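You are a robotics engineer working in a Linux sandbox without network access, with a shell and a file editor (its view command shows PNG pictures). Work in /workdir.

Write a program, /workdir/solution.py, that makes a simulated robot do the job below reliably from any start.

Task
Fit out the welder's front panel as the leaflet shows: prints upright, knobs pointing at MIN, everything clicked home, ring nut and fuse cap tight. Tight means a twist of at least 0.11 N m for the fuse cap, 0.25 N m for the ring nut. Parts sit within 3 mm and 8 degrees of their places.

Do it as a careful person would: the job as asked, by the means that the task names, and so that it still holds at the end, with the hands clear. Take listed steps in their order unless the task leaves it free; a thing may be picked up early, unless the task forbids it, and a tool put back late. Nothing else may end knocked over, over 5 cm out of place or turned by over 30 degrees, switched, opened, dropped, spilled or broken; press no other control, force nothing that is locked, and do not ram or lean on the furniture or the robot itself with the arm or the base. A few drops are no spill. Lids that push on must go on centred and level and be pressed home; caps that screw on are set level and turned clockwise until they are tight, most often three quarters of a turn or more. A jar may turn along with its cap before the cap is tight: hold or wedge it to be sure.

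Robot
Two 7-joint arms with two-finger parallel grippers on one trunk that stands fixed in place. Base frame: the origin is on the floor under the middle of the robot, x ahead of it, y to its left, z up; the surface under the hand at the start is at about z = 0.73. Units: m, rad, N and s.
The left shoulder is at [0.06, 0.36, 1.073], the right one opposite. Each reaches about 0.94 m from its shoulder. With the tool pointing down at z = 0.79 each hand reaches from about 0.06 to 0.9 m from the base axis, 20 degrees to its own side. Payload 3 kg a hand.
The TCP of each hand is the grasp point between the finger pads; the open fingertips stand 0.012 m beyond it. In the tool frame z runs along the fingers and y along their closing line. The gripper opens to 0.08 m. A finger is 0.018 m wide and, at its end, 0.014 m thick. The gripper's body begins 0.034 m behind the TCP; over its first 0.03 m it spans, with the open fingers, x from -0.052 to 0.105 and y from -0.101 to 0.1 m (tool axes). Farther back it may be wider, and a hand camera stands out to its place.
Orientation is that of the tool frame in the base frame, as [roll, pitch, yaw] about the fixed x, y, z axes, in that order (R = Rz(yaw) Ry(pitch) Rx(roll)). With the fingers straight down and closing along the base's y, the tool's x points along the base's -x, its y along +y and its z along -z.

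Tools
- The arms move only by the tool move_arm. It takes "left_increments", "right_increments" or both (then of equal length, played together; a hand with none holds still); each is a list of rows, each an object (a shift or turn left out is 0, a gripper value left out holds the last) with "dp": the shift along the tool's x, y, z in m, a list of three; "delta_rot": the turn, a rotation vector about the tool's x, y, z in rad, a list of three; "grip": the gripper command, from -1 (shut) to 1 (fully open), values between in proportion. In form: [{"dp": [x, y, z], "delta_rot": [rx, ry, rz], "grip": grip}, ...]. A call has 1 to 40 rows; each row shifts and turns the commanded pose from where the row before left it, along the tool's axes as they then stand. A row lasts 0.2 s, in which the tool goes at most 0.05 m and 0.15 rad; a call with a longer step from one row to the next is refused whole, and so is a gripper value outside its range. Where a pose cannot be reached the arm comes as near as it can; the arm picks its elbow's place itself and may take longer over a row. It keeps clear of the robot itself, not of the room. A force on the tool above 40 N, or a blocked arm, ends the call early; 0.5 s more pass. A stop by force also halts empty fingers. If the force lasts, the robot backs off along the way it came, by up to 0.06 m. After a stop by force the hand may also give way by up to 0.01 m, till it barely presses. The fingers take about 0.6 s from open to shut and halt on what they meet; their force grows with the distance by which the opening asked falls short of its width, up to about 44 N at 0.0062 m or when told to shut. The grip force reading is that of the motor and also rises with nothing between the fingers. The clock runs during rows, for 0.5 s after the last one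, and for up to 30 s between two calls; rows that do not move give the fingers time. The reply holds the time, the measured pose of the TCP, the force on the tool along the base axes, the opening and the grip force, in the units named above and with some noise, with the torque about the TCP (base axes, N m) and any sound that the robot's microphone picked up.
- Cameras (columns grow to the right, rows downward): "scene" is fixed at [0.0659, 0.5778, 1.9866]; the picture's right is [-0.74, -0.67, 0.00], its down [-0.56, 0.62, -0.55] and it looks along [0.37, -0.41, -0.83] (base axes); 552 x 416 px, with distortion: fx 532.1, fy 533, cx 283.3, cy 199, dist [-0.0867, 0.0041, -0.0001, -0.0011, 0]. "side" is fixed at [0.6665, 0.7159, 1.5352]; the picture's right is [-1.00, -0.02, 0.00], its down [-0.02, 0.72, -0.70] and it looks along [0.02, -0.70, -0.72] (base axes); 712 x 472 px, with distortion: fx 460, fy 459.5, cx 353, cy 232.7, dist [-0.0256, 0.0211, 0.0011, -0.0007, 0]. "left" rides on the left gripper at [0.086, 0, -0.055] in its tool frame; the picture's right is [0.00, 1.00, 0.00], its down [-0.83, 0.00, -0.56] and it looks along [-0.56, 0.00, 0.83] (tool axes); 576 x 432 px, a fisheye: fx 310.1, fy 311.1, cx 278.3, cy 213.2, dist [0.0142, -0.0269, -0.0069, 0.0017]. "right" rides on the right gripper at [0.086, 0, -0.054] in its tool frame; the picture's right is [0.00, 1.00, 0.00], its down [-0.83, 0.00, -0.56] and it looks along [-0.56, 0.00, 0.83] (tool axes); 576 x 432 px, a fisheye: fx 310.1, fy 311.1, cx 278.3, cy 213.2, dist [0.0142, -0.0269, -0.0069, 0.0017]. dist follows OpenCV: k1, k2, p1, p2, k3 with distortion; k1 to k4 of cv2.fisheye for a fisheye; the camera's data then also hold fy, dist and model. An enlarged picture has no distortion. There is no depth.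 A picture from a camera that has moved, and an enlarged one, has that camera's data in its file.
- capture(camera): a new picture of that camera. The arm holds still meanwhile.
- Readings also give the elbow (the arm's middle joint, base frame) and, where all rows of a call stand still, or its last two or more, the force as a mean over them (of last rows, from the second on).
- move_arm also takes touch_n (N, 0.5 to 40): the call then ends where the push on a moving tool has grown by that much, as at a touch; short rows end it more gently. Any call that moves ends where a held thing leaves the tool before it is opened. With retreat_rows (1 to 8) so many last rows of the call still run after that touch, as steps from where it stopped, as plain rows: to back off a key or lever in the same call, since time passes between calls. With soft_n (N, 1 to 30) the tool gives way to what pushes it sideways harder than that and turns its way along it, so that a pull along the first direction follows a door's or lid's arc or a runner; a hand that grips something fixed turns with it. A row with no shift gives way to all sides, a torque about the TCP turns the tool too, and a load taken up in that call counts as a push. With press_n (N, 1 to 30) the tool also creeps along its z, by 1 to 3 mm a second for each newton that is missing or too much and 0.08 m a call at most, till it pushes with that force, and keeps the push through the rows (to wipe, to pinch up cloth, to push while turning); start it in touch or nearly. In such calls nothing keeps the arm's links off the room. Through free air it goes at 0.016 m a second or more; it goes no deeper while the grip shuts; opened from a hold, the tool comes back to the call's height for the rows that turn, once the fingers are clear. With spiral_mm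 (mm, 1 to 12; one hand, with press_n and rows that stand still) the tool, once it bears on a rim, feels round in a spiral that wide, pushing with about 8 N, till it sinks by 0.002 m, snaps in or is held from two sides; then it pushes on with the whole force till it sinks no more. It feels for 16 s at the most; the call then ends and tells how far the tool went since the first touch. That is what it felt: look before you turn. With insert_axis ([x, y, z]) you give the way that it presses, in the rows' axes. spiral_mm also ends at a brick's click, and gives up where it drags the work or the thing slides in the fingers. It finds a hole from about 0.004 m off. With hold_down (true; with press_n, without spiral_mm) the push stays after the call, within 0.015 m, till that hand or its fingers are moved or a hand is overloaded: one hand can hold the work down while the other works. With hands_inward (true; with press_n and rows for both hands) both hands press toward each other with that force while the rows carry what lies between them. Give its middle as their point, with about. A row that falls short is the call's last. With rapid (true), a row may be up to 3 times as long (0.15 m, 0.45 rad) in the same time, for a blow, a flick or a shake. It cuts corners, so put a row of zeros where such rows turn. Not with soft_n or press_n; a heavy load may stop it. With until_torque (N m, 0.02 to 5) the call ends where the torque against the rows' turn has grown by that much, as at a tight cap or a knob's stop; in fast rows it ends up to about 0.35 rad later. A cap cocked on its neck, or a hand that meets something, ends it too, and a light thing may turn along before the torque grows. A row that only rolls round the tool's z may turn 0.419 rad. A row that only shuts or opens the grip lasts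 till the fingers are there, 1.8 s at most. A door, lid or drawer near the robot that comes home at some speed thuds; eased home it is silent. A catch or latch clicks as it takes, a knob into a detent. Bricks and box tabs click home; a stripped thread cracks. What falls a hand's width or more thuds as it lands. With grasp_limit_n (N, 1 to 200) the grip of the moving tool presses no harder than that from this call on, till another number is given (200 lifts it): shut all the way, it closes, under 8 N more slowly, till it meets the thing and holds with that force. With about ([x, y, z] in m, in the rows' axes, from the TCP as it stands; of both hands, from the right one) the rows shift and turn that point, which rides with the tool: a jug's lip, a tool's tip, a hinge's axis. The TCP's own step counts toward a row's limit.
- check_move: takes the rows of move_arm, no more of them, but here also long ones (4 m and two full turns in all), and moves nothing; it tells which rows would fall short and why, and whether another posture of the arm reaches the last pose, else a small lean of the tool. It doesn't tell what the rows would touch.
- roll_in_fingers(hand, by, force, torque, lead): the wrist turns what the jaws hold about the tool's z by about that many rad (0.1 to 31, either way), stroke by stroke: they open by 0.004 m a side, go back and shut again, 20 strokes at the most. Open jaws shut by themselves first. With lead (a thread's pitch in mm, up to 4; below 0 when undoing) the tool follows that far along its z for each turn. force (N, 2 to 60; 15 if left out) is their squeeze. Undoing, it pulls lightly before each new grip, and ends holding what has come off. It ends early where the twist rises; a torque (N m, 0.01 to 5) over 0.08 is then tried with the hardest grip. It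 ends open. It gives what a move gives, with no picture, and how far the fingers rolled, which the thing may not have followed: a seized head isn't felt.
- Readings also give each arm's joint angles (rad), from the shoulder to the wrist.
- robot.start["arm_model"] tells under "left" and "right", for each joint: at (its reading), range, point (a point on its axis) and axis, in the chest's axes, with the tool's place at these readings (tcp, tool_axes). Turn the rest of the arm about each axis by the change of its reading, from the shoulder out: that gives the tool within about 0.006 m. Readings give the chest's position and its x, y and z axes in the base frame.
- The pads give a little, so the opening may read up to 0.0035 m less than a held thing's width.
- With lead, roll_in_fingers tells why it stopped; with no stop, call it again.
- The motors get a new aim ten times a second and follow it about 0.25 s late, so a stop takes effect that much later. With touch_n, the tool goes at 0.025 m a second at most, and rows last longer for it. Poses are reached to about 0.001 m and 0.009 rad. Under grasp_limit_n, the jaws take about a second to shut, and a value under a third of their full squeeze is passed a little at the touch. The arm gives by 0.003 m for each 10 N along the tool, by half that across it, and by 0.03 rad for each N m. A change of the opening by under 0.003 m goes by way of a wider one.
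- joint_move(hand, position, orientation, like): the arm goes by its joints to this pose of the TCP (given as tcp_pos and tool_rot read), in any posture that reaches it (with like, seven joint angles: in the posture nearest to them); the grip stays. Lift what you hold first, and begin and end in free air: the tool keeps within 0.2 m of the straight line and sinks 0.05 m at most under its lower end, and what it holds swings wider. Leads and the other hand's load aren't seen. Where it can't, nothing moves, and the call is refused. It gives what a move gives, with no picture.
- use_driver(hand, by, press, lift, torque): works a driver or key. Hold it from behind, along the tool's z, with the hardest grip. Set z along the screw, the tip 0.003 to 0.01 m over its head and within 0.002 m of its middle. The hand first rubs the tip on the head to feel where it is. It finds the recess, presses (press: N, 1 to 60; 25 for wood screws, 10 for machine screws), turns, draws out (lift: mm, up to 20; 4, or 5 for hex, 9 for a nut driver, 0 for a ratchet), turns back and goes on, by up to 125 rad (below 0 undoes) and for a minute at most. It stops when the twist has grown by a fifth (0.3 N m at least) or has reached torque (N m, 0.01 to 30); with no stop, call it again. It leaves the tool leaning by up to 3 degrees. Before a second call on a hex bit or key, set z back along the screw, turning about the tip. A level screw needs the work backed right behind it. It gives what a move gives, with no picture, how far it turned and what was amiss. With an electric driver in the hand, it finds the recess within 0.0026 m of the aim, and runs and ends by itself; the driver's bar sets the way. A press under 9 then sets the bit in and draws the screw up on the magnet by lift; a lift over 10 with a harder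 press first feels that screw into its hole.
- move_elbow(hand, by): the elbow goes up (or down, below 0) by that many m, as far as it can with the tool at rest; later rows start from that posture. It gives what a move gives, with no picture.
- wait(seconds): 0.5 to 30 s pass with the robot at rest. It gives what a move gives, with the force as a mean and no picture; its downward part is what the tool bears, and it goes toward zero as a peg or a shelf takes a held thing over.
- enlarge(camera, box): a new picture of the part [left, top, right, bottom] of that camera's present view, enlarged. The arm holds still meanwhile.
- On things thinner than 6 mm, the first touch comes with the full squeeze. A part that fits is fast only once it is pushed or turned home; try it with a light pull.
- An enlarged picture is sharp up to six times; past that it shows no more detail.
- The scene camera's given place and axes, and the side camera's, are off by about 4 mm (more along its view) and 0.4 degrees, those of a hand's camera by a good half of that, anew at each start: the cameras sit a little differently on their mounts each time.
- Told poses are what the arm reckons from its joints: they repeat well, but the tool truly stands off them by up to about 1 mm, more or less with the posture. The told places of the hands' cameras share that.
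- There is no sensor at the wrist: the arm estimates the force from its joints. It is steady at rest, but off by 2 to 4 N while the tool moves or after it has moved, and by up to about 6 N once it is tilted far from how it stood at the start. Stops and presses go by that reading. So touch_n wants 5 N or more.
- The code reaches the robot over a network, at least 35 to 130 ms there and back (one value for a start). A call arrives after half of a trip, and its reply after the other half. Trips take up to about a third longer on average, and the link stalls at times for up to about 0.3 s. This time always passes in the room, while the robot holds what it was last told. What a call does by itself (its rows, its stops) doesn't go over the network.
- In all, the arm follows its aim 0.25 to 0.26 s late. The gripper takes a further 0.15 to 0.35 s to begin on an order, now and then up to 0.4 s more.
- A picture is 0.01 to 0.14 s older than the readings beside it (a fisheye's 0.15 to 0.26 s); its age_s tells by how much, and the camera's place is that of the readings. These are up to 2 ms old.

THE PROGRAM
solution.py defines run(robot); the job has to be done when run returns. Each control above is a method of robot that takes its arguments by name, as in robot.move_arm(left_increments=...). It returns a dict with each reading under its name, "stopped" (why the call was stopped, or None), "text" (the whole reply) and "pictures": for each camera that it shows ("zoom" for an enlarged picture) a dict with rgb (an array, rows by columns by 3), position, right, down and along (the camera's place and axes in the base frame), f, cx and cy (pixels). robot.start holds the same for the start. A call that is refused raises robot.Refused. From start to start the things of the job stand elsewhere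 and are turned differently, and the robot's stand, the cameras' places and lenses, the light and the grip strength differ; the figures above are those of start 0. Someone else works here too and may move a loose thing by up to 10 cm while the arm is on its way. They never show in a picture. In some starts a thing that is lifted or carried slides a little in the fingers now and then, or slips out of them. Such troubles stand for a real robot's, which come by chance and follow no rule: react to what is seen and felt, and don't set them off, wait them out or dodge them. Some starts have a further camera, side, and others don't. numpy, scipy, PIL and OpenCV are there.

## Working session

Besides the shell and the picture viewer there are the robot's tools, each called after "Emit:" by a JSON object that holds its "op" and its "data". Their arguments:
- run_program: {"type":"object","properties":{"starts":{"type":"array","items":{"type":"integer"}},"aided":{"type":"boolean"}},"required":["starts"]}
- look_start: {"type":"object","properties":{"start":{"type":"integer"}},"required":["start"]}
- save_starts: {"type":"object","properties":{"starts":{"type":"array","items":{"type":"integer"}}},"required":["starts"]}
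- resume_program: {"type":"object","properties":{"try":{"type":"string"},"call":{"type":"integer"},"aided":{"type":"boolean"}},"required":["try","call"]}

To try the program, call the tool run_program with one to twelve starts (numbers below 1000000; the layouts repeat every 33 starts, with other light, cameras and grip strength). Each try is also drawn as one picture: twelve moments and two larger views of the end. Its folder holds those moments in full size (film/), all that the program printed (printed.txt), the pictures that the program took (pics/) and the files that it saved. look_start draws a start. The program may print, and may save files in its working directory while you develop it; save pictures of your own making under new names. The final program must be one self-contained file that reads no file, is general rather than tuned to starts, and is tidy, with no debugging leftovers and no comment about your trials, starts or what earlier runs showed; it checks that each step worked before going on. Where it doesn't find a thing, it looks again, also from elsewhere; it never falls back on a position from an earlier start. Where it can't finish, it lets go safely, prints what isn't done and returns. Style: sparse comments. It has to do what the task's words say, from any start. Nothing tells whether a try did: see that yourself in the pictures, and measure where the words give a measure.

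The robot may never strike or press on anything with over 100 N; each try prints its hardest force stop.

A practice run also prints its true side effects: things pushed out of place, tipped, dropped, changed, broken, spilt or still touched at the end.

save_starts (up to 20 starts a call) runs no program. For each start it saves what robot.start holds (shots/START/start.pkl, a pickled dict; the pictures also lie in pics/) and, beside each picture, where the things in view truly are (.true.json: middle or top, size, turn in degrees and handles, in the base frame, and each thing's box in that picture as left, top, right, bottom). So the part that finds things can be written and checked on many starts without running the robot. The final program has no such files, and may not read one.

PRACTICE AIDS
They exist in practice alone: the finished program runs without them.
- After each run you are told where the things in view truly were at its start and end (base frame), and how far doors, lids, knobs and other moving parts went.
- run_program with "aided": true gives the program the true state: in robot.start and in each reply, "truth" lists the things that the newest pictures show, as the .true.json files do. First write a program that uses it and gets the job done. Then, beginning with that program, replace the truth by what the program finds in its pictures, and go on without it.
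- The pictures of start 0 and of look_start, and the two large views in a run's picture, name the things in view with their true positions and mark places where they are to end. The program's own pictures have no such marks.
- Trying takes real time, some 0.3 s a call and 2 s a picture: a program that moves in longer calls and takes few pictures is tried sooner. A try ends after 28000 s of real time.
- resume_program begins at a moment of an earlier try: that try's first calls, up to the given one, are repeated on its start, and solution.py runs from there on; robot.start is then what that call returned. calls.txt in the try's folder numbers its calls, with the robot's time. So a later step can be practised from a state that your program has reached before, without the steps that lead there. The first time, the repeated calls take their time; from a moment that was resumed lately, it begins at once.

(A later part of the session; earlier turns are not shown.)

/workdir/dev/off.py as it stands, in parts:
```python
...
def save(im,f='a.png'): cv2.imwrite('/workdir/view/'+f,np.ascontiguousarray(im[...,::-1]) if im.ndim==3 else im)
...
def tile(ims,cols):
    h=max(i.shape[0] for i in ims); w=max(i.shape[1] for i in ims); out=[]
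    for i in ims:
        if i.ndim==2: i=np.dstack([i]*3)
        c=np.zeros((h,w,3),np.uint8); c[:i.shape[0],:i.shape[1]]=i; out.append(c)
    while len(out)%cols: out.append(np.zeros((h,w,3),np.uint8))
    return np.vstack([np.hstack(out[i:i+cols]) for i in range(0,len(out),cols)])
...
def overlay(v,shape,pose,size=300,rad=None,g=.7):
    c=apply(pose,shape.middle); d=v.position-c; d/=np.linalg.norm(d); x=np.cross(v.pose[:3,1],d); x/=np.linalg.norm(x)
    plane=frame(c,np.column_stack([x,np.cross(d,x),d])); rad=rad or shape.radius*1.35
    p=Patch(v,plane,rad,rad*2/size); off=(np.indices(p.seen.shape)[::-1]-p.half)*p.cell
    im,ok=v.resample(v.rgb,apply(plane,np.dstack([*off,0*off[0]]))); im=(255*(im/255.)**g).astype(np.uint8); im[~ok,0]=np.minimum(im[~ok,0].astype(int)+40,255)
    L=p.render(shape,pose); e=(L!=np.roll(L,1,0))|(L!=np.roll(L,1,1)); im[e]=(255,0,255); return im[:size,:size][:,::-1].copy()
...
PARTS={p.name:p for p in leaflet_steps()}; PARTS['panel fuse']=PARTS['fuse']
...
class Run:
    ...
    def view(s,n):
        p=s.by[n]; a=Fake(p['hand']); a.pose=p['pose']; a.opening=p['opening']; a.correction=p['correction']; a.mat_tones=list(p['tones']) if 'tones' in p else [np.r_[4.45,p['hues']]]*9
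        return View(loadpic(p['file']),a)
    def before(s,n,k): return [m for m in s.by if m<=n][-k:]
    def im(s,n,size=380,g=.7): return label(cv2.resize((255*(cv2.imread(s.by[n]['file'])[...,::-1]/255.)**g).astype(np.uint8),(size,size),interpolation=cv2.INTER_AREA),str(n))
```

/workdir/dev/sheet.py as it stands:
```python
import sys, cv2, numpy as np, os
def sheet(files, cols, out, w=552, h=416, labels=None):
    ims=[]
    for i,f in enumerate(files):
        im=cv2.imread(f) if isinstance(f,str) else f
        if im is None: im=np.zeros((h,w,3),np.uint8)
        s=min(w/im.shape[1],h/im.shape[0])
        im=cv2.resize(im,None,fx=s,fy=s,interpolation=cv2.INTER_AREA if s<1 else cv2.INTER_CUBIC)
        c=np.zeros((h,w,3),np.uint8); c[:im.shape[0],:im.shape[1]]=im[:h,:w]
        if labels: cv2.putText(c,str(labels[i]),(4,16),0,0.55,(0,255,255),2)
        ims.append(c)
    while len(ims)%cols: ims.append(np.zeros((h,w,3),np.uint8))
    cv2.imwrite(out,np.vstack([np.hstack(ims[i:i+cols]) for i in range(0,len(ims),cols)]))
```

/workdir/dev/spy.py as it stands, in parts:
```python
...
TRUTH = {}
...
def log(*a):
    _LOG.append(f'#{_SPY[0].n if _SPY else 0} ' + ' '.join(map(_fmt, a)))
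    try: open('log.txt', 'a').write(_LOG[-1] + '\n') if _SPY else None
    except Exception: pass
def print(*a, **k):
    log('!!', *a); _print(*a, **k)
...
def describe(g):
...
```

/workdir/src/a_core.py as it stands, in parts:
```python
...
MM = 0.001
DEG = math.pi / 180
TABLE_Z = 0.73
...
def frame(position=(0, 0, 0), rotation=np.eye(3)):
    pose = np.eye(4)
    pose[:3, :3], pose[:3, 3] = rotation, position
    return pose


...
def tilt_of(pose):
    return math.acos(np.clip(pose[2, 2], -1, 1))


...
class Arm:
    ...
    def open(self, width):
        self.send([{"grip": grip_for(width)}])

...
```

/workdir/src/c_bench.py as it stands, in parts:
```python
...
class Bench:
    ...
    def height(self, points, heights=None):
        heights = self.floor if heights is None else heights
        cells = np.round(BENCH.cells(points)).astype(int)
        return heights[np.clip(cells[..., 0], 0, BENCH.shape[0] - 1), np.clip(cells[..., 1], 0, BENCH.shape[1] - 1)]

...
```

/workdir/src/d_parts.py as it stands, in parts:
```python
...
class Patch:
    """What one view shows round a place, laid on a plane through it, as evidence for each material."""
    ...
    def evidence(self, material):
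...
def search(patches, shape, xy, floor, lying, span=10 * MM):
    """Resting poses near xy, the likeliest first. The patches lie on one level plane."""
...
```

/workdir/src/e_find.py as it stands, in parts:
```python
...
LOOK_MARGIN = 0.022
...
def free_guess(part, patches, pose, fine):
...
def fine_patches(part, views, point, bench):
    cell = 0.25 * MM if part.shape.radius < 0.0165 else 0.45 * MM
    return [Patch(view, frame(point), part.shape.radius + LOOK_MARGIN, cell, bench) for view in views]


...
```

```bash
cd /workdir; cat > dev/show.py <<'E'
import sys,re,glob
# show.py run [regex] : lines round troubles
for d in sorted(glob.glob(f'/workdir/runs/{sys.argv[1]}*')):
    L=open(d+'/log.txt').read().splitlines(); print('==',d.split('/')[-1])
    short=lambda l: re.sub(r'stopped in row (\d+) \((\w+) hand\): ',r'row\1 ',l).replace('the force on the tool changed by as much as was asked; the commanded pose now lies on the row\'s line, as far along as the tool got','touch').replace(' or is held from two sides; the commanded pose is now the measured one','').replace('; the commanded pose is now the measured one','')
    W=int(sys.argv[4]) if len(sys.argv)>4 else 230
    if len(sys.argv)>3:
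        for l in L:
            if int(sys.argv[2])<=int(l.split()[0][1:])<=int(sys.argv[3]): print(short(l)[:W])
    else:
        for l in L:
            if re.search(sys.argv[2],l): print(short(l)[:W])
E
python3 dev/show.py 014_start34 255 330; python3 dev/show.py 014_start37 '!!|gas|voltage'
```

```text
== 014_start34
#255 !! the torch connector slipped out of the fingers
#263 search toc:49/57/w327 e0.7,-0.4,z1.0 T0/69 rin:79/78/w1484 e1.0,-1.4 fuf:NONE fuc:61/50/w186 e1.0,-0.3 y175.4 plt:83/87/w1019 e0.4,-1.3 mit:67/95/w780 e0.1,-1.4 vok:54/94/w405 e0.6,-1.5 y-3.2 spk:61/96/w456 e0.5,-1.6 y-4.5
#269 inspect torch connector right 2 [torch connector:43/43/w374 e0.6,0.4 T68/69, torch connector:43/43/w375 e0.6,0.4 T68/69]
#270 check right right hand would fall short: row 8 (row 8: joint 5 at its end (1 is at the shoulder); short by 0.019 m and 0.0 rad; no clear posture reaches the last pose from here; it does with the tool turned by [0.122, -0.227,
#273 check right right hand would fall short: row 12 (row 12: joint 5 at its end (1 is at the shoulder); short by 0.023 m and 0.0 rad; no clear posture reaches the last pose from here; it does with the tool turned by [0.122, -0.22
#274 plan torch connector left stage 8.5 pitch 60 at [-1.4 7.9 22.0] w 36 open 42 rel 42 goal [0.4484 -0.04 0.7309] tilt 5
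#276 last look 80/80/w677 e0.6,-0.4 T68/69 moved [-0.0908 -0.4245 0.3562] alone [0.1619 -0.3923 0]
#282 grip 35.2 of 35.6 [1.6, 0.7, 2.9]
#285 put down [0.1209 0.2 0.2975] None
#293 inspect torch connector right 2 [torch connector:43/44/w563 e1.4,0.0 y-0.2, torch connector:41/41/w158 e1.2,-0.3,z3.5 T168/0]
#294 plan torch connector right final 0.3 pitch 0 at [0.0 0.0 36.0] w 26 open 38 rel 38 goal [0.6009 -0.0521 0.7703] tilt 0
#296 last look 76/78/w974 e1.0,-0.1 y2.0 moved [-0.376 -0.1418 0] alone [-0.3529 0.038 0]
#302 grip 25.5 of 25.5 [-1, 0.8, 1.5]
#307 in hand torch connector [[0.1579 0.573 0.8998], tilt, 0, yaw, -92]
#312 insert [-1.0 -1.7 -0.8] None  25.5 [-0.6, 2.4, -0.3]
#315 mounted 73/78/w765 e0.9,0.9 y2.2 dz 0.6 yaw 1.0
#321 inspect ring nut right 3 [ring nut:89/89/w6805 e0.7,-0.7, fuse cap:59/59/w660 FAR@0.767,-0.347 y12.1]
#322 plan ring nut right final 0.5 pitch 0 at [0.0 0.0 20.0] w 51 open 63 rel 64 goal [0.6009 -0.0521 0.7796] tilt 0
#324 last look 94/94/w2899 e0.8,-0.6 moved [0.1496 0.066 0] alone [0.023 0.2143 0]
#330 grip 50.0 of 51.1 [-1.4, 0.6, 1]
== 014_start37
#65 inspect volt meter left 2 [volt meter:93/96/w6769 e-1.0,-0.0 y0.0, power rocker:69/73/w1964 FAR@0.865,0.352 y110.8, voltage knob:62/71/w992 FAR@0.870,0.354 T0/101]
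#135 inspect gas rocker left 3 [gas rocker:59/28/w369 e-0.1,0.1,z5.8 T42/82, fuse cap:87/86/w803 FAR@0.856,0.114 T33/0]
#136 plan gas rocker left stage 24.4 pitch 55 at [-0.0 -14.8 26.0] w 25 open 39 rel 29 goal [0.4324 -0.0104 0.7344] tilt 20
#157 inspect gas rocker right 3 [gas rocker:0/33/w0 FAR@0.466,-0.092 T81/94, power rocker:0/33/w0 FAR@0.466,-0.092 T81/0]
#214 !! the gas rocker is not to be found
#214 !! not done: the gas rocker
#220 inspect power rocker left 2 [power rocker:80/82/w3037 e-0.9,-0.6 y0.3, voltage knob:57/81/w942 FAR@0.849,0.247 T0/101]
#223 !! the power rocker has moved
#227 inspect power rocker left 2 [power rocker:63/39/w915 e-1.4,-0.2 y-0.1, voltage knob:30/33/w108 FAR@0.856,0.237 T0/101, power rocker:63/34/w511 FAR@0.835,0.258 T113/0, voltage knob:74/33/w247 FAR@0.835,0.257 T166/101]
#247 inspect power rocker right 2 [power rocker:94/93/w4686 e0.6,-0.1 y0.0, gas rocker:28/-35/w5 FAR@0.437,-0.013 T0/82]
#378 inspect ring nut right 3 [ring nut:91/91/w7670 e0.8,-0.7, gas rocker:48/35/w308 FAR@0.805,-0.311 T0/82, gas rocker:51/19/w310 FAR@0.825,-0.312 T0/82, fuse cap:46/47/w327 FAR@0.811,-0.318 y178.9, voltage knob:0/-72/w0 FAR@0.82
#511 plan voltage knob left stage 20.4 pitch 130 at [-3.9 0.7 -6.0] w 29 open 35 rel 40 goal [0.4563 0.0063 0.7458] tilt 104
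#513 !! the voltage knob has moved
#519 inspect voltage knob left 3 [voltage knob:33/-31/w4 FAR@0.834,0.259 T0/101, voltage knob:94/33/w853 FAR@0.832,0.261 T176/101]
#520 plan voltage knob left stage 20.3 pitch 160 at [-3.1 -2.6 -2.0] w 29 open 41 rel 41 goal [0.4575 0.0043 0.7471] tilt 109
#540 inspect voltage knob right 3 [voltage knob:17/-60/w1 FAR@0.452,0.005 T0/101, speed knob:15/-66/w1 FAR@0.453,0.005 y-8.2, voltage knob:80/33/w331 FAR@0.454,0.003 T163/101, speed knob:79/33/w329 FAR@0.454,0.003 T165/0]
#543 plan voltage knob left stage 18.6 pitch 140 at [-0.7 -3.9 -2.0] w 29 open 40 rel 40 goal [0.4587 0.0023 0.7445] tilt 99
#545 !! the voltage knob has moved
#551 inspect voltage knob left 3 [voltage knob:30/-39/w4 FAR@0.451,0.003 T0/101, speed knob:28/-44/w3 FAR@0.451,0.003 y-5.1, voltage knob:90/33/w869 FAR@0.453,0.002 T176/101, speed knob:90/33/w869 FAR@0.453,0.002 T177/0]
#555 plan voltage knob left stage 19.2 pitch 130 at [-3.8 -1.4 -2.0] w 29 open 41 rel 41 goal [0.4577 0.0044 0.7459] tilt 104
#576 inspect voltage knob left 3 [voltage knob:23/-60/w2 FAR@0.457,-0.004 T0/101, speed knob:23/-60/w2 FAR@0.457,-0.005 y152.1, voltage knob:52/33/w240 FAR@0.458,-0.002 T101/101, speed knob:52/33/w240 FAR@0.458,-0.002 T101/0]
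#579 plan voltage knob right stage 7.3 pitch 80 at [-6.9 -4.0 16.0] w 24 open 40 rel 35 goal [0.4467 -0.0019 0.736] tilt 25
#581 !! the voltage knob has moved
#581 !! not done: the voltage knob
```

```bash
cd /workdir; python3 dev/show.py 014_start37 135 160 330; python3 dev/show.py 014_start39 '!!|voltage knob (l|r)|last look.*T[1-9]|plan volt m' ; export OMP_NUM_THREADS=1; rm -f view/a.png; python3 - <<'E'
exec(open('/workdir/dev/off.py').read())
R=Run('014_start37')
ims=[R.im(m,300,.6) for m in R.before(135,3)+R.before(139,1)+R.before(540,3)+R.before(545,1)]
R=Run('014_start39')
ns=[int(l.split()[0][1:]) for l in open(R.dir+'/log.txt') if 'inspect voltage knob' in l]
for n in ns[:2]: ims+=[R.im(m,300,.6) for m in R.before(n,3)+R.before(n+6,1)]
save(tile(ims,4))
E
```

```text
== 014_start37
#135 inspect gas rocker left 3 [gas rocker:59/28/w369 e-0.1,0.1,z5.8 T42/82, fuse cap:87/86/w803 FAR@0.856,0.114 T33/0]
#136 plan gas rocker left stage 24.4 pitch 55 at [-0.0 -14.8 26.0] w 25 open 39 rel 29 goal [0.4324 -0.0104 0.7344] tilt 20
#138 last look 88/63/w574 e0.0,0.8,z3.9 T44/82 moved [-0.2 -0.8 -1.6] alone [0 0 0]
#144 grip 30.7 of 24.6 [-1.9, -1.9, 1.1]
#147   . move_arm None row5 touch
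#148 put down [0.0132 -0.1132 0.8282] None
#157 inspect gas rocker right 3 [gas rocker:0/33/w0 FAR@0.466,-0.092 T81/94, power rocker:0/33/w0 FAR@0.466,-0.092 T81/0]
== 014_start39
#68 plan volt meter right stage 4.7 pitch 5 at [-0.0 -4.0 24.0] w 49 open 56 rel 61 goal [0.416 0.028 0.73] tilt 0
#70 last look 88/93/w1348 e0.6,0.5,z1.2 T13/12 moved [-0.042 0.0414 0.032] alone [0.0209 -0.2023 0]
#87 plan volt meter left final 0.5 pitch 0 at [0.0 0.0 30.2] w 49 open 61 rel 61 goal [0.7252 0.0175 0.7537] tilt 0
#146 !! the amp meter slipped out of the fingers
#341 !! the insulating bush does not go in
#534 inspect voltage knob left 3 [voltage knob:88/33/w738 e0.0,-0.6,z1.3 T154/154, speed knob:88/33/w738 FAR@0.579,0.097 T154/0]
#537 plan voltage knob right stage 20.8 pitch 150 at [-2.0 3.5 -6.0] w 29 open 40 rel 35 goal [0.3887 -0.0023 0.7445] tilt 99
#539 last look 1/33/w0 e0.2,-0.5,z1.5 T154/154 moved [0.3116 0.2301 0.0737] alone [-0.1 1.4 0.0]
#539 !! the voltage knob has moved
#546 inspect voltage knob left 3 [voltage knob:88/33/w734 e0.2,-0.6,z1.0 T155/154, speed knob:88/33/w734 FAR@0.579,0.097 T155/0]
#549 plan voltage knob right stage 20.6 pitch 150 at [-2.0 3.5 -4.0] w 29 open 40 rel 35 goal [0.3887 -0.0023 0.7445] tilt 99
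#551 last look 1/33/w0 e0.3,-0.6,z1.1 T154/154 moved [0.1405 0.1038 0.0027] alone [0.5 2.1 0.0]
#551 !! the voltage knob has moved
#558 inspect voltage knob left 3 [voltage knob:88/33/w737 e0.2,-0.6,z1.2 T154/154, speed knob:88/33/w737 FAR@0.579,0.097 T154/0]
#561 plan voltage knob right stage 20.6 pitch 150 at [-2.0 3.5 -4.0] w 29 open 40 rel 35 goal [0.3887 -0.0023 0.7445] tilt 99
#563 last look 7/33/w1 e0.4,-0.5,z1.4 T154/154 moved [0.3086 -0.0059 0.2077] alone [-0.2 1.6 0.0]
#563 !! the voltage knob has moved
#563 !! not done: the voltage knob
```

View /workdir/view/a.png

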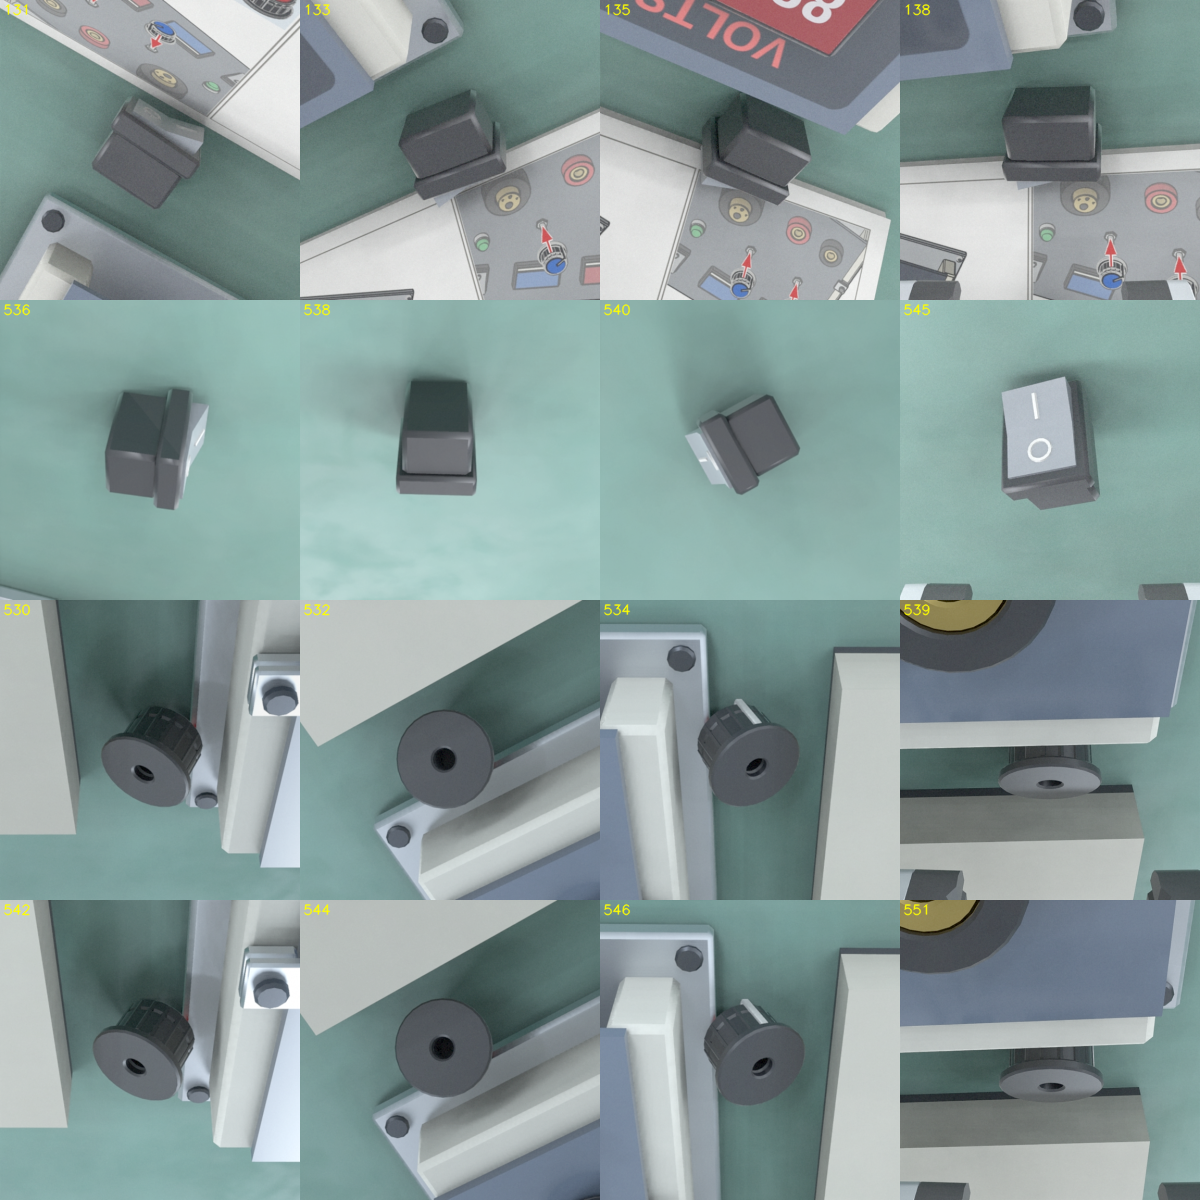

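```bash
cd /workdir; python3 dev/show.py 014_start37 157 250 260; export OMP_NUM_THREADS=1; rm -f view/a.png; python3 - <<'E'
exec(open('/workdir/dev/off.py').read())
R=Run('014_start37')
last=None
for m in R.by:
    t=R.by[m]['truth'].get('gas rocker')
    if t and (last is None or np.linalg.norm(np.subtract(t['centre'],last))>.003): print(m,t['centre'],t['tilt'],t['yaw']); last=t['centre']
ims=[R.im(m,300,.6) for m in R.before(157,3)+R.before(166,1)+R.before(220,2)+R.before(223,1)+R.before(519,1)]
save(tile(ims,4))
E
sed -n '143,152p' runs/014_start37/calls.txt | cut -c1-200
```

```text
== 014_start37
#157 inspect gas rocker right 3 [gas rocker:0/33/w0 FAR@0.466,-0.092 T81/94, power rocker:0/33/w0 FAR@0.466,-0.092 T81/0]
#167 search gar:NONE por:73/97/w1064 e-0.9,-1.5 y2.4 rel:55/81/w135 e1.3,-0.2 ovl:73/93/w245 e0.8,-0.1 inb:98/97/w1268 e0.1,-0.3 toc:86/98/w1340 e0.6,-1.3 y23.6 rin:82/82/w1849 e1.9,-1.4 fuf:NONE fuc:80/63/w353 e0.2,-1.0 y1.3 plt:82/86/w852 e-0.8,0.1 mit:56/97
#206 search gar:NONE por:76/97/w1065 e-1.4,-0.9 y-0.2 rel:56/77/w132 e1.1,-0.2 ovl:75/93/w253 e0.7,-1.0 inb:98/97/w1260 e0.1,-0.3 toc:85/97/w1319 e0.9,-2.0 y-0.9 rin:83/83/w1894 e2.2,-1.0 fuf:NONE fuc:80/63/w350 e0.4,-0.7 y2.0 plt:82/86/w836 e-0.6,0.4 mit:62/9
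#214 search gar:NONE por:76/97/w1065 e-1.4,-0.9 y-0.2 rel:56/77/w132 e1.1,-0.2 ovl:75/93/w253 e0.7,-1.0 inb:98/97/w1260 e0.1,-0.3 toc:85/97/w1319 e0.9,-2.0 y-0.9 rin:83/83/w1894 e2.2,-1.0 fuf:NONE fuc:80/63/w350 e0.4,-0.7 y2.0 plt:82/86/w836 e-0.6,0.4 mit:57/9
#214 !! the gas rocker is not to be found
#214 !! not done: the gas rocker
#220 inspect power rocker left 2 [power rocker:80/82/w3037 e-0.9,-0.6 y0.3, voltage knob:57/81/w942 FAR@0.849,0.247 T0/101]
#221 plan power rocker left stage 3.0 pitch 10 at [0.0 0.0 24.0] w 25 open 37 rel 37 goal [0.436 -0.012 0.73] tilt 0
#223 last look 1/-38/w0 e-8.8,9.4 y7.6 moved [0.139 -0.0422 0] alone [7.8 -8.7 0.0]
#223 !! the power rocker has moved
#227 inspect power rocker left 2 [power rocker:63/39/w915 e-1.4,-0.2 y-0.1, voltage knob:30/33/w108 FAR@0.856,0.237 T0/101, power rocker:63/34/w511 FAR@0.835,0.258 T113/0, voltage knob:74/33/w247 FAR@0.835,0.257 T166/101]
#228 plan power rocker left stage 3.5 pitch 10 at [0.0 4.0 24.0] w 25 open 37 rel 37 goal [0.436 -0.012 0.73] tilt 0
#230 last look 92/97/w1738 e-1.3,0.1 y-0.3 moved [0.1494 0.3126 0] alone [0.0359 0.1978 0]
#235 grip 24.2 of 24.6 [-1.5, -1.4, 1.3]
#238   . move_arm None row5 touch
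#239 put down [0.4716 0.3284 0.7] None
#247 inspect power rocker right 2 [power rocker:94/93/w4686 e0.6,-0.1 y0.0, gas rocker:28/-35/w5 FAR@0.437,-0.013 T0/82]
#248 plan power rocker right final 0.3 pitch 0 at [0.0 0.0 30.2] w 32 open 44 rel 44 goal [0.7763 -0.1201 0.7539] tilt 0
#250 last look 93/89/w1498 e0.7,0.1 y0.3 moved [0.1487 0.2068 0] alone [0.0728 0.1416 0]
4 [0.862, 0.113, 0.742] 82 175.0
153 [0.327, 0.36, 1.029] 94 -24.0
171 [0.484, 0.11, 0.96] 114 -3.0
173 [0.63, 0.11, 0.97] 104 -7.0
175 [0.764, 0.11, 0.984] 94 -20.0
177 [0.764, 0.321, 0.984] 94 -22.0
179 [0.629, 0.32, 0.97] 104 -5.0
181 [0.483, 0.32, 0.961] 114 -4.0
183 [0.483, 0.531, 0.96] 114 -4.0
185 [0.63, 0.529, 0.971] 104 -7.0
187 [0.764, 0.53, 0.983] 94 -18.0
190 [0.328, 0.361, 1.03] 94 -22.0
218 [0.839, 0.243, 0.847] 118 -153.0
220 [0.787, 0.246, 0.83] 78 -173.0
223 [0.832, 0.262, 0.742] 82 -33.0
536 [0.453, 0.004, 0.746] 82 28.0
572 [0.457, -0.003, 0.745] 0 120.0
143 260.9 s move_arm
144 262.0 s move_arm
145 263.4 s move_arm
146 268.4 s move_arm
147 270.3 s move_arm
148 271.1 s move_arm
149 272.4 s move_arm
150 274.2 s move_arm
151 278.4 s move_arm
152 281.9 s move_arm
```

View /workdir/view/a.png

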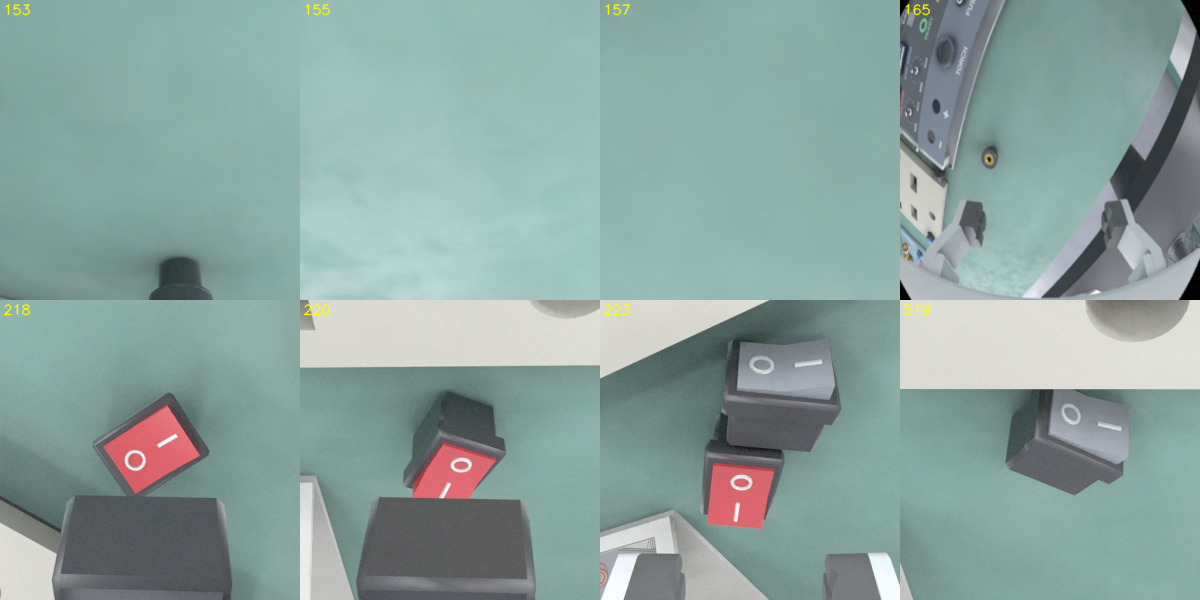

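```bash
cd /workdir; export OMP_NUM_THREADS=1; rm -f view/a.png; python3 - <<'E'
exec(open('/workdir/dev/off.py').read())
import time
R=Run('014_start37'); P=PARTS['gas rocker']
V=[R.view(m) for m in R.before(135,3)]; TRUTH.update(R.by[135]['truth']); t=TRUTH['gas rocker']; print(t)
xy=np.array(t['centre'][:2]); B=R.B
print((B.height(xy+np.array([[d,0] for d in np.arange(-.03,.031,.004)]))-TABLE_Z)*1000)
plane=frame(np.r_[xy,0.744])
fine=fine_patches(P,V,plane[:3,3],B); coarse=[Patch(v,plane,P.shape.radius+LOOK_MARGIN+.01,MM,B) for v in V]
t0=time.time()
S=search(coarse,P.shape,xy,TABLE_Z,True); print(time.time()-t0)
G=[free_guess(P,fine,free_guess(P,coarse,p,[2*MM]).pose,(1.5*MM,.6*MM)) for p in S[:6]]; print(time.time()-t0)
for g,p in zip(G,S): print(f'{tilt_of(p)/DEG:.0f}',describe(g),f'{g.score:.0f}')
g=max(G,key=lambda g:g.score)
ims=[overlay(v,P.shape,g.pose) for v in V]
for p in fine:
    for mname in ('black','grey'):
        e=p.evidence(mname)/((p.cell/MM)**2); ims.append(cv2.resize(np.dstack([np.clip(-e*255,0,255),np.clip(e*255,0,255),(~p.seen)*200]).astype(np.uint8),(300,300)))
save(tile(ims,3))
E
```

```text
{'name': 'gas rocker', 'centre': [0.862, 0.113, 0.742], 'size': [0.025, 0.032, 0.03], 'yaw': 175.0, 'tilt': 82, 'foot_top_z': [0.728, 0.757]}
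[ 0.  0.  0.  0.  0.  0.  0.  0.  0.  0.  0.  0. 10. 18. 30. 42.]
0.503108024597168
1.507997989654541
82 75/33/w243 e-1.3,-0.1 T81/82 992
82 75/32/w234 e-1.2,-0.1 T81/82 993
82 74/33/w247 e-1.3,-0.0 T81/82 992
82 74/33/w247 e-1.3,-0.0 T81/82 992
180 69/-34/w6 e-3.8,-0.4 T166/82 864
180 66/16/w87 e-4.1,-0.1 T172/82 850
```

View /workdir/view/a.png

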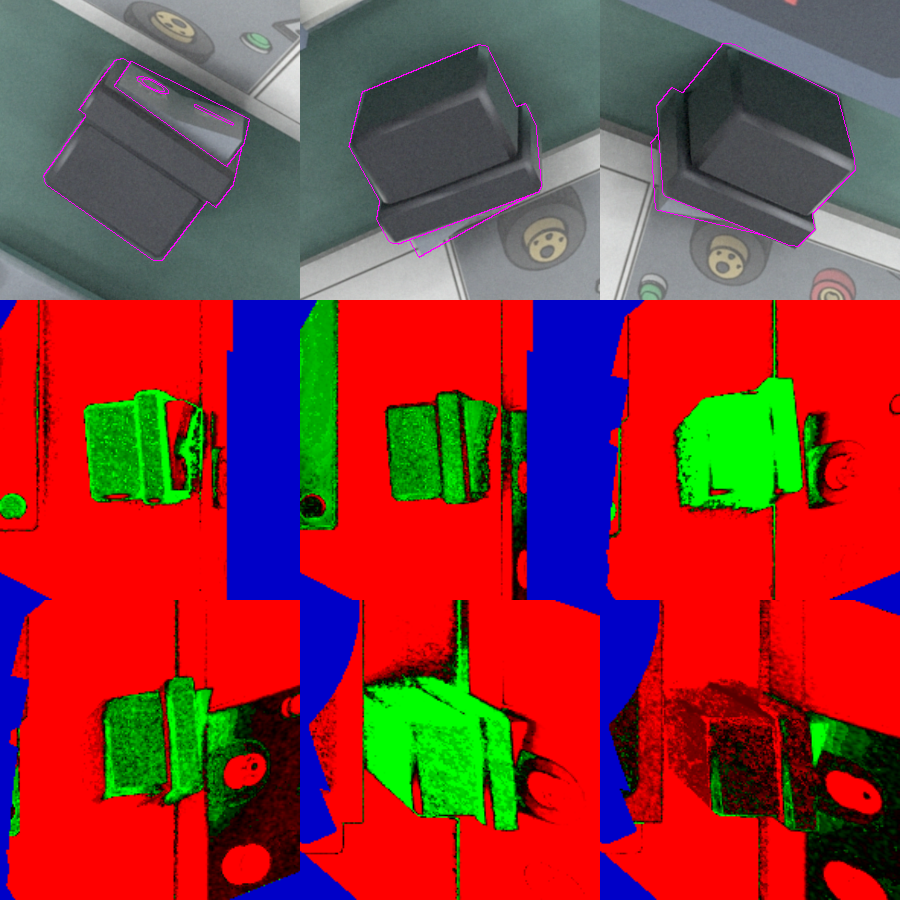

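```bash
cd /workdir; python3 dev/show.py 014_start53 485 590 250; python3 dev/show.py 014_start39 325 375 200;  python3 dev/show.py 014_start39 138 175 200; python3 dev/show.py 014_start53 'slipped|amp meter' | head -8
```

```text
== 014_start53
#486 in hand voltage knob [[-1.6 -1.6 0.7], tilt, 0, yaw, -89]
#491 insert [1.6 1.1 -1.7] snap  23.1 [2.7, -0.3, 0.2]
#494 mounted 55/95/w332 e0.1,0.4,z1.4 y0.3 dz 1.5 yaw 1.2
#501 inspect speed knob left 3 [speed knob:23/-42/w2 e0.8,-2.2 T0/180, speed knob:97/33/w907 e0.5,0.4,z1.3 T179/180]
#502 plan speed knob left stage 19.1 pitch 130 at [-0.0 -4.0 -2.0] w 29 open 41 rel 41 goal [0.4577 0.0044 0.7459] tilt 104
#504 last look 95/33/w223 e0.4,0.7,z1.3 T178/180 moved [0.0355 0.6471 0.0232] alone [0.0631 0.1831 0]
#507 blocked [-11.9 -1.5 110.7] None
#508 !! the fingers do not get to the speed knob
#514 inspect speed knob left 3 [speed knob:24/-40/w2 e0.8,-2.1 T0/180, speed knob:97/33/w903 e0.8,0.3,z1.2 T179/180]
#515 check left left hand would fall short: row 8, 9, 10, 11 (row 8: joint 2, 7 at its end (1 is at the shoulder); short by 0.007 m and 0.349 rad; another posture of the arm reaches the last pose)
#518 plan speed knob left stage 19.2 pitch 130 at [-0.0 -4.0 -4.0] w 29 open 41 rel 41 goal [0.4577 0.0044 0.7459] tilt 104
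#520 last look 98/33/w233 e0.6,0.3,z1.3 T179/180 moved [-0.2357 0.159 0.0862] alone [-0.5016 -0.4396 0]
#526 grip 28.3 of 28.6 [0.1, 2.1, 1.4]
#529 put down [-0.0119 0.0041 -0.5255] None
#539 inspect speed knob right 3 [speed knob:82/7/w120 e0.2,0.5 T100/101]
#542 plan speed knob right stage 6.7 pitch 80 at [-0.0 -4.0 16.0] w 24 open 41 rel 36 goal [0.4467 -0.0019 0.736] tilt 25
#544 last look 67/-0/w7 e0.1,0.6 T102/101 moved [-0.0962 -0.0073 0.3017] alone [0 0 0]
#550 grip 23.1 of 23.6 [-0.1, -1.4, -0.1]
#553 put down [-0.1675 -0.0349 0.3652] None
#559 inspect speed knob right 2 [speed knob:93/93/w2988 e0.4,1.4 y-1.8]
#560 plan speed knob right final 0.2 pitch 0 at [0.0 0.0 18.0] w 23 open 35 rel 35 goal [0.7143 -0.1016 0.7727] tilt 0
#562 last look 96/97/w1240 e0.3,1.4 y-1.0 moved [-0.1469 -0.0314 0] alone [0 0 0]
#568 grip 23.1 of 23.4 [1.3, -0.3, 0.9]
#573 in hand speed knob [[-0.4267 -0.4683 -0.8501], tilt, 1, yaw, -89]
#578 insert [0.2476 0.4909 1.079] snap  23.1 [2.6, -1.1, 0.4]
#581 mounted 66/90/w440 e0.3,0.4 y-3.2 dz 0.5 yaw -2.3
== 014_start39
#328 insert [0.6 6.3 6.5] None  37.4 [0.3, -0.6, 0]
#334 insert [1.1 5.6 5.2] None  37.3 [0.8, -0.3, 0.8]
#338   . move_arm None row5 touch
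#339 put down [-0.3 0.2 2.3] None
#341 !! the insulating bush does not go in
#345 inspect insulating bush right 2 [insulating bush:99/98/w4694 e0.3,1.2]
#346 plan insulating bush right final 0.4 pitch 0 at [0.0 0.0 28.0] w 38 open 50 rel 50 goal [0.6 -0.1009 0.7662] tilt 0
#348 last look 98/98/w1603 e0.3,1.5 moved [0.0366 0.3478 0] alone [-0.348 0.1008 0]
#354 grip 37.1 of 38.0 [1.4, 0.3, -0.4]
#359 in hand insulating bush [[0.3668 -0.9616 -0.8006], tilt, 1, yaw, 177]
#363 insert [0.7493 1.298 0.6229] None None 37.0 [1.5, -5.1, 1]
#366 mounted 95/94/w1165 e-1.0,0.1,z2.0 dz 1.8 yaw 82.6
#370 inspect torch connector right 2 [torch connector:41/42/w496 e1.9,-0.1 y-4.0, torch connector:40/40/w291 e1.2,-0.0,z5.9 T177/0]
#371 plan torch connector right final 0.3 pitch 0 at [0.0 0.0 36.0] w 26 open 38 rel 38 goal [0.6 -0.1009 0.7702] tilt 0
#373 last look 84/85/w1307 e1.7,0.7 y0.1 moved [-0.1528 0.7955 0] alone [0.1639 0.5748 0]
== 014_start39
#143 grip 29.1 of 30.0 [1.1, -0.4, -0.5]
#145   . move_arm thud row9 the held thing left the tool
#146 !! the amp meter slipped out of the fingers
#154 search amm:33/17/w58 e0.5,2.1 y0.0 gar:84/98/w1086 e-0.2,-1.7 y0.7 por:64/98/w760 e0.6,-0.6 y-0.0 rel:34/51/w48 e-0.6,2.3 ovl:57/90/w206 e1.8,1.5 inb:97/96/w1358 e1.0,0.3 toc:78/89/w1026 e1.2,1.0
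#160 inspect amp meter right 3 [amp meter:71/85/w3576 e0.3,1.3 y-0.1]
#161 plan amp meter right final 0.3 pitch 0 at [0.0 0.0 30.2] w 30 open 42 rel 42 goal [0.7259 -0.0508 0.7542] tilt 0
#163 last look 73/67/w923 e0.0,1.6 y-0.4 moved [-0.2459 0.288 0] alone [-0.3516 0.3602 0]
#168 grip 29.1 of 30.0 [0, 0, -0.9]
#173 in hand amp meter [[0.8 -1.9 -1.3], tilt, 0, yaw, -90]
== 014_start53
#92 inspect amp meter right 2 [amp meter:88/96/w5695 e-0.2,0.9 y0.6]
#93 plan amp meter right final 1.5 pitch 0 at [0.0 0.0 30.2] w 49 open 61 rel 56 goal [0.7763 -0.1014 0.7537] tilt 0
#103 !! the amp meter slipped out of the fingers
#119 inspect amp meter right 2 [amp meter:87/95/w5526 e0.5,0.3 y-0.3]
#120 plan amp meter right final 1.5 pitch 0 at [0.0 0.0 30.2] w 49 open 61 rel 56 goal [0.7763 -0.1014 0.7537] tilt 0
#131 in hand amp meter [[-1.4 -0.9 -4.7], tilt, 0, yaw, -90]
```

```bash
cd /workdir; python3 - <<'E'
import re,glob,collections
for d in sorted(glob.glob('runs/014*')):
    name=None; print(d)
    out=[]
    for l in open(d+'/log.txt'):
        w=l.split()
        if w[1]=='in': name=' '.join(w[3:]).split(' [')[0]; s=re.sub(r'(\.\d)\d+',r'\1',l.split(name)[1].strip()).replace('tilt, ','T').replace('yaw, ','y').replace('[','').replace(']','')
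        if w[1]=='insert': ins=re.sub(r'(\.\d)\d+',r'\1',l.split('[')[1].split(']')[0]).split()[2]+(' snap' if 'snap ' in l[:60] else '')
        if w[1]=='roll': ins+=' r'+w[2]
        if w[1]=='mounted': out.append(f"{name[:7]}|{s}|{ins}|{w[2].rsplit('/',1)[0]} {' '.join(w[-3:]).replace('yaw ','y')}")
    print('; '.join(out))
E
```

```text
runs/014_start34
volt me|-0.6 0.6 -0.0, T0, y-90|-0.5 snap|59/96 1.1 y0.1; amp met|-1.2 -0.5 -2.6, T1, y-90|2.2 snap|58/92 0.5 y-0.2; gas roc|-3.5 -1.2 -2.8, T3, y-90|0.7 snap|68/89 0.7 y-0.5; power r|-1.8 -1.2 0.1, T0, y-90|-0.5 snap|80/95 1.1 y-0.3; ready l|-1.4 0.1 -0.9, T0, y-73|0.6 snap|69/86 1.2 y40.0; overhea|-1.2 -0.9 0.2, T1, y-140|-0.2 snap|54/78 1.0 y63.3; insulat|-1.6 2.2 -0.2, T0, y-172|-0.3|96/95 -0.6 y108.1; torch c|0.1 0.5 0.8, T0, y-92|-0.8|73/78 0.6 y1.0; ring nu|-0.5 -0.0 -0.0, T0, y3|-0.5 r12.01 r7.767|6/6 -0.5 y78.5; fuse|-0.2 0.4 0.2, T0, y-95|-2.8|79/70 -10.5 y140.7; fuse ca|-0.5 -0.6 0.4, T0, y-82|-1.7 r12.01 r6.318|32/20 0.2 y17.8; plus te|-0.7 -1.4 0.3, T1, y126|-1.7 snap|91/92 -0.5 y64.1; minus t|-1.0 1.7 -1.1, T1, y-35|-1.1 snap|45/93 -0.5 y89.8; voltage|-0.8 0.7 0.4, T0, y-89|-2.0 snap|49/90 1.8 y2.1; speed k|-2.8 0.9 -0.2, T0, y-94|0.3 snap|25/54 0.7 y-5.6
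runs/014_start37
volt me|-0.6 0.0 -0.3, T1, y-90|0.5 snap|75/97 1.1 y0.0; amp met|-0.7 1.0 -0.1, T1, y-90|0.8 snap|65/97 0.6 y-0.0; power r|0.0 -0.4 -0.3, T0, y-90|0.3 snap|76/88 -0.0 y0.5; ready l|-0.3 -0.8 0.4, T0, y-4|-0.2 snap|67/83 1.0 y72.0; overhea|0.5 -0.4 -1, T1, y92|0.8 snap|56/83 1.2 y61.1; insulat|0.4 0.2 -1, T0, y173|0.7|99/99 -0.7 y84.8; torch c|-0.1 -0.8 -0.0, T1, y-91|0.1|80/86 2.6 y1.5; ring nu|0.2 0.2 0.2, T0, y-98|0.8 r12.01 r6.877|12/12 -0.5 y80.3; fuse|-0.3 0.1 0.4, T0, y-105|-1.6|47/44 -11.4 y-164.6; fuse ca|-0.4 -0.4 1.4, T0, y-84|-1.6 r12.01 r6.318|-3/-15 0.8 y17.8; plus te|0.5 -0.2 -0.4, T1, y116|-0.3 snap|91/92 -0.4 y63.3; minus t|0.1 -0.2 0.2, T0, y30|-0.9 snap|47/95 -0.5 y90.2; speed k|-0.1 0.3 1.0, T2, y-92|-0.4 snap|55/90 0.0 y-0.9
runs/014_start39
volt me|-1.3 -0.0 -1.8, T2, y-90|1.6 snap|74/98 1.4 y-0.0; amp met|0.8 -1.9 -1.3, T0, y-90|1.6 snap|61/91 1.8 y0.2; gas roc|0.4 0.5 0.7, T0, y-90|0.2 snap|49/69 0.7 y0.2; power r|-0.5 -1.6 -0.5, T0, y-90|0.3 snap|68/87 2.3 y-2.2; ready l|-0.6 -1.8 -0.8, T0, y-89|0.6 snap|61/78 2.2 y45.9; overhea|-0.2 -1.0 0.8, T0, y-15|-0.3 snap|54/81 2.4 y44.3; insulat|0.3 -0.9 -0.8, T1, y177|0.6|95/94 1.8 y82.6; torch c|0.5 -2.5 -0.4, T0, y-90|0.2|83/89 1.1 y0.8; ring nu|-1.0 -2.9 1.5, T0, y-33|-0.7 r12.01 r6.877|28/28 -0.2 y155.2; fuse|-0.6 -2.4 0.1, T1, y-107|-2.1|62/57 -10.2 y157.1; fuse ca|-1.2 -2.9 -0.2, T1, y-84|-0.5 r12.01 r6.144|23/17 0.9 y6.7; plus te|0.1 -1.4 -0.0, T0, y-20|-1.6 snap|87/87 -0.7 y72.9; minus t|-0.0 -0.4 0.7, T1, y-57|-1.6 snap|41/94 -0.5 y65.1; speed k|0.5 0.8 0.9, T0, y-91|-0.4 snap|56/92 0.8 y2.3
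runs/014_start53
volt me|0.2 -0.0 -0.4, T0, y-90|-0.3 snap|70/96 0.5 y-0.2; amp met|-1.4 -0.9 -4.7, T0, y-90|2.3 snap|59/96 0.7 y-0.2; gas roc|-0.3 -0.5 -0.3, T0, y-90|0.6 snap|71/90 1.1 y0.4; power r|-1.0 -0.7 -0.8, T0, y-91|0.9 snap|82/97 1.2 y0.3; ready l|-0.6 -0.5 0.6, T0, y-17|-0.3 snap|64/82 1.2 y114.9; overhea|-0.9 -0.2 -0.1, T0, y-138|0.5 snap|59/86 0.8 y112.6; insulat|-0.7 -0.9 0.1, T1, y-137|-0.5|94/93 0.8 y93.4; torch c|-0.9 -0.2 -0.4, T0, y-91|-0.8|82/87 0.5 y6.3; ring nu|-0.5 -0.3 0.5, T0, y-33|0.2 r12.01 r6.877|30/30 -0.1 y147.2; fuse|-0.7 -0.3 -0.1, T0, y-41|-2.3|72/65 -9.9 y-105.6; fuse ca|-1.1 -0.9 0.2, T0, y-83|-0.8 r12.01 r6.615|19/9 0.9 y11.6; plus te|-1.1 -1.5 -0.7, T0, y167|-0.8 snap|88/89 -0.3 y76.8; minus t|-1.1 -0.2 0.0, T0, y164|-1.4 snap|52/95 -1.1 y60.0; voltage|-1.6 -1.6 0.7, T0, y-89|-1.7 snap|55/95 1.5 y1.2; speed k|-0.4 -0.4 -0.8, T1, y-89|1.0 snap|66/90 0.5 y-2.3
```

```bash
cd /workdir; python3 dev/show.py 014_start39 315 327 200;  sed -n '503,509p' runs/014_start53/calls.txt; export OMP_NUM_THREADS=1; rm -f view/a.png; python3 - <<'E'
exec(open('/workdir/dev/off.py').read())
ims=[]
R=Run('014_start34'); L=open(R.dir+'/log.txt').read().splitlines()
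ns=[int(l.split()[0][1:]) for l in L if l.split()[1]=='in']
ims+=[R.im(ns[i],300,.7) for i in (1,2,4,6,7,8,9,10,12,14)]
for r in ('014_start34','014_start39'):
    R=Run(r); L=open(R.dir+'/log.txt').read().splitlines()
    n=[int(l.split()[0][1:]) for l in L if l.split()[1]=='mounted' and 'dz -10' in l][0]; ims.append(R.im(n,300,.7))
save(tile(ims,4))
R=Run('014_start53'); print(R.by[504]['pose'])
E
```

```text
== 014_start39
#319 grip 37.8 of 38.2 [0.8, -0.1, 0.1]
#323 in hand insulating bush [[-0.1 -1.9 1.1], tilt, 0, yaw, 168]
503 1086.4 s move_arm
504 1086.5 s enlarge
505 1087.5 s move_arm
506 1088.3 s move_arm
507 1089.1 s move_arm
508 1090.7 s move_arm
509 1093.0 s move_arm
[[ 0.47   0.589  0.657  0.588]
 [ 0.756 -0.653  0.045  0.333]
 [ 0.456  0.476 -0.753  0.867]
 [ 0.     0.     0.     1.   ]]
```

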